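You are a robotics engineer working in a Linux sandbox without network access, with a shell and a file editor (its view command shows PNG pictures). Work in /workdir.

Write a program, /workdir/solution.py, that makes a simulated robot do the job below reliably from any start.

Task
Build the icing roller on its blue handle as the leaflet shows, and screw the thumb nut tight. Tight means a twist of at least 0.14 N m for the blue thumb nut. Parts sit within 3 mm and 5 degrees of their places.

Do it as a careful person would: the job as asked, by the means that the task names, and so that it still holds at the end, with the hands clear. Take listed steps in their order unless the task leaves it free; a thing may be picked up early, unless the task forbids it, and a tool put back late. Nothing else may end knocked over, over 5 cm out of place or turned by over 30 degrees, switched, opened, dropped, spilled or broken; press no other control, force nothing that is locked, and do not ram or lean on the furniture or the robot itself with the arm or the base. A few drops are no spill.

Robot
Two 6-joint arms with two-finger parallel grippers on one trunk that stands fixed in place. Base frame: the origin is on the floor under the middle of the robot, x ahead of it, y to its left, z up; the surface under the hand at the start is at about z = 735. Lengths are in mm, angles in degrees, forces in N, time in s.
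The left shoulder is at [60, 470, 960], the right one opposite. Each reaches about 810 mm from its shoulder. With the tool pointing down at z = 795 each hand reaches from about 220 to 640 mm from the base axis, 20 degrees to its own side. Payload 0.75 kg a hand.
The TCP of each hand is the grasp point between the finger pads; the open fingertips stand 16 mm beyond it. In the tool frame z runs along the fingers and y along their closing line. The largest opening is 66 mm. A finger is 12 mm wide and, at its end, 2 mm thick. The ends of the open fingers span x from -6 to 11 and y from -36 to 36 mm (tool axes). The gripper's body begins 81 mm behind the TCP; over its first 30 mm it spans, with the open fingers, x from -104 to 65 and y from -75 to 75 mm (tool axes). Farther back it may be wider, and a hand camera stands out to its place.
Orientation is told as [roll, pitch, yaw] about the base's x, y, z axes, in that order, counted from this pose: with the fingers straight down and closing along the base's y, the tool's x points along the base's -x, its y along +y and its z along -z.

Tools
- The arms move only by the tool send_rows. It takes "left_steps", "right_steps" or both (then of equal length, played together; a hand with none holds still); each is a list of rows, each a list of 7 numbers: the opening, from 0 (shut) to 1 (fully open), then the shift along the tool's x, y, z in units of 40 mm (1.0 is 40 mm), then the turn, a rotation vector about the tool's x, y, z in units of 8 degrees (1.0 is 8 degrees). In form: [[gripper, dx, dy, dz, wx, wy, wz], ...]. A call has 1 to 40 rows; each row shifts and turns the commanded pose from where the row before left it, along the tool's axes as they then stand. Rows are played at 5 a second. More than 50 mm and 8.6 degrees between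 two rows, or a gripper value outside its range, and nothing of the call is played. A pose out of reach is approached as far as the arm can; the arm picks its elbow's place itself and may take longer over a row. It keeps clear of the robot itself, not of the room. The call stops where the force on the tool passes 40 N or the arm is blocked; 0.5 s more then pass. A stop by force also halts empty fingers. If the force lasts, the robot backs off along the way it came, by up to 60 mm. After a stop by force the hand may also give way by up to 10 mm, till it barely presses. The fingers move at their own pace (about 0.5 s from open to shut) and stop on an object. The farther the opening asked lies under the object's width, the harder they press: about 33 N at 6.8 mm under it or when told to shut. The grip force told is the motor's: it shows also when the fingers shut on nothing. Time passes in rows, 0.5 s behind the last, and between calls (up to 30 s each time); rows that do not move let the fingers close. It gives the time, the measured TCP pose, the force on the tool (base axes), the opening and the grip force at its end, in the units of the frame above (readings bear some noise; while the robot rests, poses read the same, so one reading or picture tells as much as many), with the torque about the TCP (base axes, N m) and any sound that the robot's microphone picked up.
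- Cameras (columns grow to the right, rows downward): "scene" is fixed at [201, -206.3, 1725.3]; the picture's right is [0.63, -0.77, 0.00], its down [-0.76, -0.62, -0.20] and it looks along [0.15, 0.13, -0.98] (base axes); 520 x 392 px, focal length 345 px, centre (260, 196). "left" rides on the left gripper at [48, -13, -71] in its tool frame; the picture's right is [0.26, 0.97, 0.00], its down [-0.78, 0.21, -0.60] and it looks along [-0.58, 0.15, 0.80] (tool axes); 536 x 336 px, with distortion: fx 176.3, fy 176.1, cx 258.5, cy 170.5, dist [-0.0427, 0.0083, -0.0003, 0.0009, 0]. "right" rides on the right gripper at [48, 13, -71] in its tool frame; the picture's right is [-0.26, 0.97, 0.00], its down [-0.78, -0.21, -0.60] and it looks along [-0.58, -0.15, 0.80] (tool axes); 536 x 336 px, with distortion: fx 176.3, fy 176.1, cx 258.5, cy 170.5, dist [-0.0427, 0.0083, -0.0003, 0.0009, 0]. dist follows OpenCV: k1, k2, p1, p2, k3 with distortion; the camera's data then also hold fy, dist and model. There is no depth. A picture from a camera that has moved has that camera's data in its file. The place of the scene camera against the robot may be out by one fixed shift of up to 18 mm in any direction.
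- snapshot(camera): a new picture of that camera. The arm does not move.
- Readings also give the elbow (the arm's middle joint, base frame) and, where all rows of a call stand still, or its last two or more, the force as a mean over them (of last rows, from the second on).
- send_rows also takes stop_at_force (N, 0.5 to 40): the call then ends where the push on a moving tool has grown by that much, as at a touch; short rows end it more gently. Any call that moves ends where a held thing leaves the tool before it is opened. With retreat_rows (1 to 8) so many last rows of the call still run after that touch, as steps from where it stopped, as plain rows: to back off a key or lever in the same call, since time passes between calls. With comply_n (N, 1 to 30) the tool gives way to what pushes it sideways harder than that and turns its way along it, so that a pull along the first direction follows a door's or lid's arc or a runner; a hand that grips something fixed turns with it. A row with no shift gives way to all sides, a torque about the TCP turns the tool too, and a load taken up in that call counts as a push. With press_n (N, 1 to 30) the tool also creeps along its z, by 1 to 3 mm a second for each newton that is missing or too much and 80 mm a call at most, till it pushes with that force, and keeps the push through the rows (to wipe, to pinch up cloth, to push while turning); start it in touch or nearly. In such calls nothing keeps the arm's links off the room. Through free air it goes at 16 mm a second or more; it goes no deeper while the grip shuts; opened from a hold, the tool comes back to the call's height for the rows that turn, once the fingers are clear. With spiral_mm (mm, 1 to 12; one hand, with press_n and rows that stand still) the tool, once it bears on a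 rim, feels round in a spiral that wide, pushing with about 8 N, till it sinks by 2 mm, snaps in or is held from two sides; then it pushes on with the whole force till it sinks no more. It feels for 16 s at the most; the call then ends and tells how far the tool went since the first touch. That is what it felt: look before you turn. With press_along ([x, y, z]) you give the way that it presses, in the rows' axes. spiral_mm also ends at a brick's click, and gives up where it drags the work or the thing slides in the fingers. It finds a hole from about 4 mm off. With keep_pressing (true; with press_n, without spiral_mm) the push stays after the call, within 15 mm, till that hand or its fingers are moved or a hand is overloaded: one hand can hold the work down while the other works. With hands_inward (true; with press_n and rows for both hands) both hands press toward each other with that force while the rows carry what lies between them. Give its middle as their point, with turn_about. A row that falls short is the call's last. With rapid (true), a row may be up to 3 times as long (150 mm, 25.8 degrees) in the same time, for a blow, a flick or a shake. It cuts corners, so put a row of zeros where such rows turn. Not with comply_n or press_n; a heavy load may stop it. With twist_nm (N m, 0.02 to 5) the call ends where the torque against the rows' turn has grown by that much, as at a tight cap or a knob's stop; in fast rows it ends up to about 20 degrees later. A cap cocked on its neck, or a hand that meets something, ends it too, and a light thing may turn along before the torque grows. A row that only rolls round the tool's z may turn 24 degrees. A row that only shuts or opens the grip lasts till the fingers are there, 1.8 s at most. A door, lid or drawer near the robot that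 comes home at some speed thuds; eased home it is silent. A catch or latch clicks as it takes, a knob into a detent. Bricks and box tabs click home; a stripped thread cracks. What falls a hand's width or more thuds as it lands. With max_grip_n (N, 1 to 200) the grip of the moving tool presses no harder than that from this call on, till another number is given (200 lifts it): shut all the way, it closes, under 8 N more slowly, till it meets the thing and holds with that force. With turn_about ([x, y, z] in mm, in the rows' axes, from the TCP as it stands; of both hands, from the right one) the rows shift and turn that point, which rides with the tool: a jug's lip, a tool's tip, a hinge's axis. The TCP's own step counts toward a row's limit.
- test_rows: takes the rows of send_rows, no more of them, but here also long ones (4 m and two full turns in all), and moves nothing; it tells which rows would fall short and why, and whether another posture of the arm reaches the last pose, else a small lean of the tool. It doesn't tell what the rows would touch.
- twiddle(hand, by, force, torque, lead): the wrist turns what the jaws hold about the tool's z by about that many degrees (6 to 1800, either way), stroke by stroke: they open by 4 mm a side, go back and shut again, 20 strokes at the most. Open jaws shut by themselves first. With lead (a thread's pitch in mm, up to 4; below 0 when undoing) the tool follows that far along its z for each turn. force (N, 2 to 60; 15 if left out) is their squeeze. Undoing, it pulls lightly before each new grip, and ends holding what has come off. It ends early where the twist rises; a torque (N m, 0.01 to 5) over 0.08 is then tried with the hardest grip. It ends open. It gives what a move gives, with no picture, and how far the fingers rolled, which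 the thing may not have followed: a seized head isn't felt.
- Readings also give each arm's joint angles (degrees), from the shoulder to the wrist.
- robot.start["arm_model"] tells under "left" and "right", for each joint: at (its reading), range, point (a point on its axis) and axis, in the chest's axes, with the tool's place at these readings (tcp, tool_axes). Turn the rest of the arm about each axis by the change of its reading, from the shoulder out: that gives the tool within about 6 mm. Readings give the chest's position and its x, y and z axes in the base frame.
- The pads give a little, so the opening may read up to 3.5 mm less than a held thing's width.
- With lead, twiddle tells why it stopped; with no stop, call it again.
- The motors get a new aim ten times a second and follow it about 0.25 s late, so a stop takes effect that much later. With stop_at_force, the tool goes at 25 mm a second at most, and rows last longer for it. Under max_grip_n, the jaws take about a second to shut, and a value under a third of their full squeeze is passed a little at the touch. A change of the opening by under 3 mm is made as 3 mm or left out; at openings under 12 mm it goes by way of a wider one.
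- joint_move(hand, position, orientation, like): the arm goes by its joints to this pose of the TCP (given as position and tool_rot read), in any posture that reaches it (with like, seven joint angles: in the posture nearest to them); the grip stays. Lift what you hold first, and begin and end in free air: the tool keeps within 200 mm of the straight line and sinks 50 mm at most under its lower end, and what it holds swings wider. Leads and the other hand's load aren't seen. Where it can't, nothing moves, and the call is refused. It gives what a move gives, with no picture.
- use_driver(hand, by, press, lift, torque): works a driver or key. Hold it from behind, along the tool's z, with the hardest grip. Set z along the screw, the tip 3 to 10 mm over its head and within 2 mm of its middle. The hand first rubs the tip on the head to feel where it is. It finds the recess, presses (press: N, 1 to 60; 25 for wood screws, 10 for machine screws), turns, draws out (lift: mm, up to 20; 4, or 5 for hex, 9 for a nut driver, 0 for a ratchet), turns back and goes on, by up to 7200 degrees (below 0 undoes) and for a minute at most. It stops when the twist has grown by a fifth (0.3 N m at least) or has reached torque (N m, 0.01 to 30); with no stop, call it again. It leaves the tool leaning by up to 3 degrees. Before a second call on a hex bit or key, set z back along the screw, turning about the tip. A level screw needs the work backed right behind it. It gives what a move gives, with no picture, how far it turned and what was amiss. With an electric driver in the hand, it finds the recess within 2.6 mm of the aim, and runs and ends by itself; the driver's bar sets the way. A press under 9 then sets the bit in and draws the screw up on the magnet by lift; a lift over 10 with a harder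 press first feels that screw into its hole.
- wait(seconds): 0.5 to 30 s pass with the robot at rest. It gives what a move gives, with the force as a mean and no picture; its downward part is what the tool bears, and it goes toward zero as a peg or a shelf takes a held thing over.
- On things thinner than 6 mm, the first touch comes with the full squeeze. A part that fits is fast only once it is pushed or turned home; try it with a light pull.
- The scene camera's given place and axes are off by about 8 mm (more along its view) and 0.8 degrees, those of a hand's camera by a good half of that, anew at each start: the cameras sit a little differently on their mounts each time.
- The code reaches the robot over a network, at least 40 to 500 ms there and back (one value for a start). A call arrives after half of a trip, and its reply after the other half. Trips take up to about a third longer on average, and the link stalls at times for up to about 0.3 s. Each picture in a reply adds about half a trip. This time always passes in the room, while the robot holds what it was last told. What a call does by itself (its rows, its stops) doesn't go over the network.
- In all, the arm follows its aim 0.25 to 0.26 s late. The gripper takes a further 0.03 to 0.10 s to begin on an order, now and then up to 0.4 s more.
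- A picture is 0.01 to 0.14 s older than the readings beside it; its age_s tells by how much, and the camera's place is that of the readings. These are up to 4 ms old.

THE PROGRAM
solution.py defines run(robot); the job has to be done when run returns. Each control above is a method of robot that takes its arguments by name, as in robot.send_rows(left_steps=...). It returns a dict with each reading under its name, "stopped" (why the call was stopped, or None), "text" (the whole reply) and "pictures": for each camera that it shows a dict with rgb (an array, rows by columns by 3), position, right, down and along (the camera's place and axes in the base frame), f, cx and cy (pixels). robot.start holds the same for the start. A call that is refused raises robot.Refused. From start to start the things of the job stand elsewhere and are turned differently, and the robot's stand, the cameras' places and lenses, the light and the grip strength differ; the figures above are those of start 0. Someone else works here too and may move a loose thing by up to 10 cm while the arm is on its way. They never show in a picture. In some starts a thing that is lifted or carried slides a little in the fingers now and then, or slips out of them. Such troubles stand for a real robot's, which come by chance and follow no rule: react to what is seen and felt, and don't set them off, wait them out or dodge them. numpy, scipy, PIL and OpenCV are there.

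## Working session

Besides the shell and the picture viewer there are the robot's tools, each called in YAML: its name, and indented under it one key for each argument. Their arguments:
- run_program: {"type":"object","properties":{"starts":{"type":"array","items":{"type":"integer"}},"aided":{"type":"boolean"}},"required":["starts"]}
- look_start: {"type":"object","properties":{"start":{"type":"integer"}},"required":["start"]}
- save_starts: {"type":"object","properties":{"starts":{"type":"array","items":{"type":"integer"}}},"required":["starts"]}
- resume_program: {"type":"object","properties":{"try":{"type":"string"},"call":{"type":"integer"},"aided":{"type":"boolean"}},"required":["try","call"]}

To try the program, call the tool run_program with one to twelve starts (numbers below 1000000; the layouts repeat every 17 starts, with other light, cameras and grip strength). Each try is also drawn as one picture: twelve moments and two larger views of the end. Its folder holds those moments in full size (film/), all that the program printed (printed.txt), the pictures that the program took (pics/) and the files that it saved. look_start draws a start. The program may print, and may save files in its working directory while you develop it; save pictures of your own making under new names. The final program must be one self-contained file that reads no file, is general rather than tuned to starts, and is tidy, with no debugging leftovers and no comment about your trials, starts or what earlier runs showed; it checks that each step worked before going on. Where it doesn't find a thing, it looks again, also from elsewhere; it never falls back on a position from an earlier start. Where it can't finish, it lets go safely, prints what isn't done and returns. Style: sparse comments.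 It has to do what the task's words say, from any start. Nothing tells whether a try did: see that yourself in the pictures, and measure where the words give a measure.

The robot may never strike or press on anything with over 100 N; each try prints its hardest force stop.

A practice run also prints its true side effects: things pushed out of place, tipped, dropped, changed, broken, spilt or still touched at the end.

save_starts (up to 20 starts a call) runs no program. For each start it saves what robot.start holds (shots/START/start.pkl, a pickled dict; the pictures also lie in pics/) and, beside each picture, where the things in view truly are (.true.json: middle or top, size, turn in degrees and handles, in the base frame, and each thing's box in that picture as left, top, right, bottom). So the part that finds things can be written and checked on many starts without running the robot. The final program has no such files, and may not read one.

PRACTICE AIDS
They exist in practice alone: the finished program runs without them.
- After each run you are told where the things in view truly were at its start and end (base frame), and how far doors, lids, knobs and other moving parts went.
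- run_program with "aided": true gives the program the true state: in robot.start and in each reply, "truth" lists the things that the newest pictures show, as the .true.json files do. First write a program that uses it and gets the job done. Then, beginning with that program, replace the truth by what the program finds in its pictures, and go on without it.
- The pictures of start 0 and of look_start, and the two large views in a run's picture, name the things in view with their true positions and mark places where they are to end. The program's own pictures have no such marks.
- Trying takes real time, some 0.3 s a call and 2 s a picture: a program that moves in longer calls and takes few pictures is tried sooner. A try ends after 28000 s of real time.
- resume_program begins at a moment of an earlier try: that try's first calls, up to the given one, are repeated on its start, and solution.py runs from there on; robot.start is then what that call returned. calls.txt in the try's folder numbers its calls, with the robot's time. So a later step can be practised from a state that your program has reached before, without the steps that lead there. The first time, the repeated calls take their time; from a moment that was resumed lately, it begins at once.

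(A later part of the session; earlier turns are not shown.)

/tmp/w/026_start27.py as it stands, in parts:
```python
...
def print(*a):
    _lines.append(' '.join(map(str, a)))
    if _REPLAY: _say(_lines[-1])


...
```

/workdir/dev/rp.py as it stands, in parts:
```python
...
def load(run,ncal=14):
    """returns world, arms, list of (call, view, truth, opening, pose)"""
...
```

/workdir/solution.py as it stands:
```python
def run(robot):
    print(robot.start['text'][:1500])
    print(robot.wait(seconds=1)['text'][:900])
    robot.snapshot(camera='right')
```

View /tmp/slip.png

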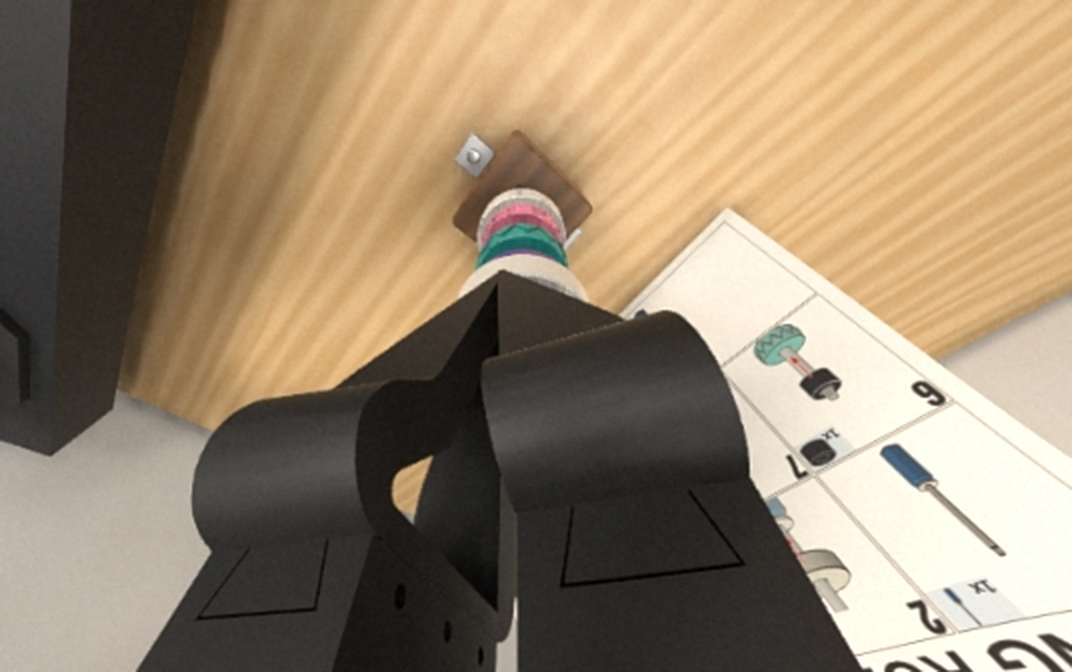

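```bash
cd /workdir; cp dev/final_candidate.py solution.py; md5sum solution.py; python - <<'E'
import pickle,glob,numpy as np
free=[];fin=[]
for f in sorted(glob.glob('/workdir/runs/0[12]*_start*/log.pkl'))[-40:]:
    L=pickle.load(open(f,'rb'))
    fr=[];last=[]
    for n,k,r in L:
        if n!='send_rows': continue
        h='left' if 'left_steps' in k else 'right'
        rows=np.array(k[h+'_steps'])
        if abs(rows[:,1:6]).max()==0 and rows[0,6]>0 and rows[0,0]==0:
            tq=r[h+'_wrist_torque'][2]
            if len(rows)==3: last.append(tq)
            elif not r['stopped']: fr.append(tq)
    if last: print(f.split('/')[-2],'free',np.round(fr,2).tolist(),'end',last)
E
```

```text
0cd26f23ef43fc49a8cdcf5b817ce99e  solution.py
015_start5 free [0.08, 0.1, 0.07, 0.06, 0.06, 0.04, 0.08, 0.03] end [0.06, 0.22, 0.3]
015_start7 free [0.1, 0.09, 0.11, 0.07, 0.11, 0.11, 0.03, 0.11, 0.08, 0.12] end [0.03, 0.02, 0.25, 0.43]
015_start8 free [0.07, 0.09, 0.04, 0.09, 0.06, 0.08, 0.04, 0.1, 0.09, 0.09] end [0.02, 0.07, 0.28, 0.48]
015_start9 free [0.09, 0.04, 0.09, 0.05, 0.03, 0.0, 0.02, 0.0, 0.04] end [0.04, 0.31]
016_start14 free [0.07, 0.06, 0.02, 0.02, 0.11, 0.06, 0.06, 0.06, 0.03, 0.3] end [0.05, 0.19, 0.41]
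016_start15 free [0.08, 0.12, 0.12, 0.08, 0.11, 0.04, 0.13, 0.12, 0.07] end [0.08, 0.16, 0.31]
016_start16 free [0.08, 0.08, 0.06, 0.06, 0.09, 0.08, 0.04, 0.1, 0.06] end [0.04, 0.24, 0.24, 0.3]
016_start22 free [0.07, 0.11, 0.07, 0.06, 0.04, 0.11, 0.06, 0.04, 0.08, 0.05] end [0.04, 0.06, 0.11, 0.36]
016_start25 free [0.1, 0.07, 0.08, 0.06, 0.03, 0.07, 0.07, 0.04, 0.06] end [0.21, 0.39]
017_start13 free [0.06, 0.08, 0.08, 0.08, 0.1, 0.08, 0.04, 0.06, 0.06, 0.11] end [0.09, 0.29]
017_start17 free [0.03, 0.01, 0.03, 0.04, 0.0, 0.03, 0.08, 0.03, 0.06] end [0.06, 0.16, 0.36]
017_start18 free [0.05, 0.05, 0.07, 0.04, 0.06, 0.07, 0.05, 0.08, 0.05] end [0.02, 0.1, 0.25, 0.29]
017_start19 free [0.11, 0.01, 0.05, 0.0, 0.04, 0.06, -0.01, 0.1, 0.06, 0.07] end [-0.01, 0.03, 0.25, 0.34]
017_start20 free [0.05, 0.05, 0.09, 0.08, 0.07, 0.07, 0.03, 0.05, 0.07, 0.3] end [0.04, 0.07, 0.3]
017_start21 free [0.03, 0.06, 0.09, 0.11, 0.13, 0.09, 0.07, 0.08, 0.11] end [0.04, 0.18, 0.29]
018_start26 free [0.06, 0.05, 0.05, 0.07, 0.1, 0.06, 0.06, 0.05, 0.08, 0.06] end [0.01, 0.06, 0.16, 0.44]
018_start27 free [0.04, 0.03, 0.05, 0.03, 0.04, 0.09, 0.08, 0.05, 0.08, 0.06, 0.07] end [0.2, 0.46]
018_start28 free [0.05, 0.02, 0.07, 0.05, 0.05, 0.03, 0.07, 0.04, 0.06, 0.03, 0.06] end [0.08, 0.14, 0.25, 0.3]
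018_start29 free [0.07, 0.03, 0.07, 0.04, 0.06, 0.08, 0.12, 0.1, 0.07] end [0.1, 0.28, 0.3]
019_start57 free [0.07, 0.07, 0.1, 0.05, 0.08, 0.09, 0.09, 0.1, 0.08] end [0.08, 0.21, 0.34]
019_start58 free [0.08, 0.08, 0.08, 0.11, 0.08, 0.09, 0.06, 0.1] end [0.03, 0.09, 0.13, 0.28, 0.3]
019_start59 free [0.09, 0.06, 0.09, 0.08, 0.09, 0.05, 0.07, 0.06] end [0.04, 0.18, 0.31]
019_start60 free [0.01, 0.05, 0.01, 0.03, 0.04, 0.06, 0.07, 0.05, 0.22] end [-0.01, 0.08, 0.16, 0.35]
019_start61 free [0.06, 0.08, 0.04, 0.04, 0.07, 0.09, 0.07, 0.02] end [0.1, 0.19, 0.33]
019_start62 free [0.07, 0.07, 0.06, 0.07, 0.04, 0.07, 0.05, 0.08, 0.07, 0.1, 0.03] end [0.12, 0.18, 0.36]
020_start63 free [0.1, 0.11, 0.08, 0.08, 0.1, 0.1, 0.09, 0.07] end [0.1, 0.21, 0.27, 0.33]
020_start64 free [0.08, 0.08, 0.1, 0.11, 0.01, 0.07, 0.05, 0.06, 0.11, 0.08] end [0.26, 0.49]
020_start65 free [0.11, 0.04, 0.04, 0.15, 0.03, 0.03, 0.12, 0.05, 0.31] end [0.19, 0.36]
020_start66 free [0.03, 0.08, 0.05, 0.1, 0.05, 0.06, 0.05, 0.07, 0.08] end [0.09, 0.24, 0.32]
020_start67 free [0.12, 0.07, 0.07, 0.08, 0.05, 0.05, 0.05, 0.04, 0.11, 0.09] end [0.1, 0.2, 0.3]
020_start68 free [0.05, 0.1, 0.07, 0.07, 0.03, 0.1, 0.08, 0.05, 0.09] end [0.1, 0.17, 0.35]
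021_start63 free [0.1, 0.03, 0.09, 0.05, 0.04, 0.09, 0.05, 0.05] end [0.08, 0.2, 0.3]
026_start27 free [0.0, 0.02, 0.08, 0.07, 0.05, 0.06, 0.05, 0.08, 0.07, 0.06] end [0.03, 0.13, 0.26, 0.29]
026_start29 free [0.06, 0.02, 0.06, 0.07, 0.03, 0.03, 0.07, 0.08] end [0.0, 0.04, 0.27, 0.37]
026_start30 free [0.06, 0.1, 0.07, 0.07, 0.06, 0.04, 0.1, 0.05, 0.11, 0.21] end [0.05, 0.22, 0.42]
```

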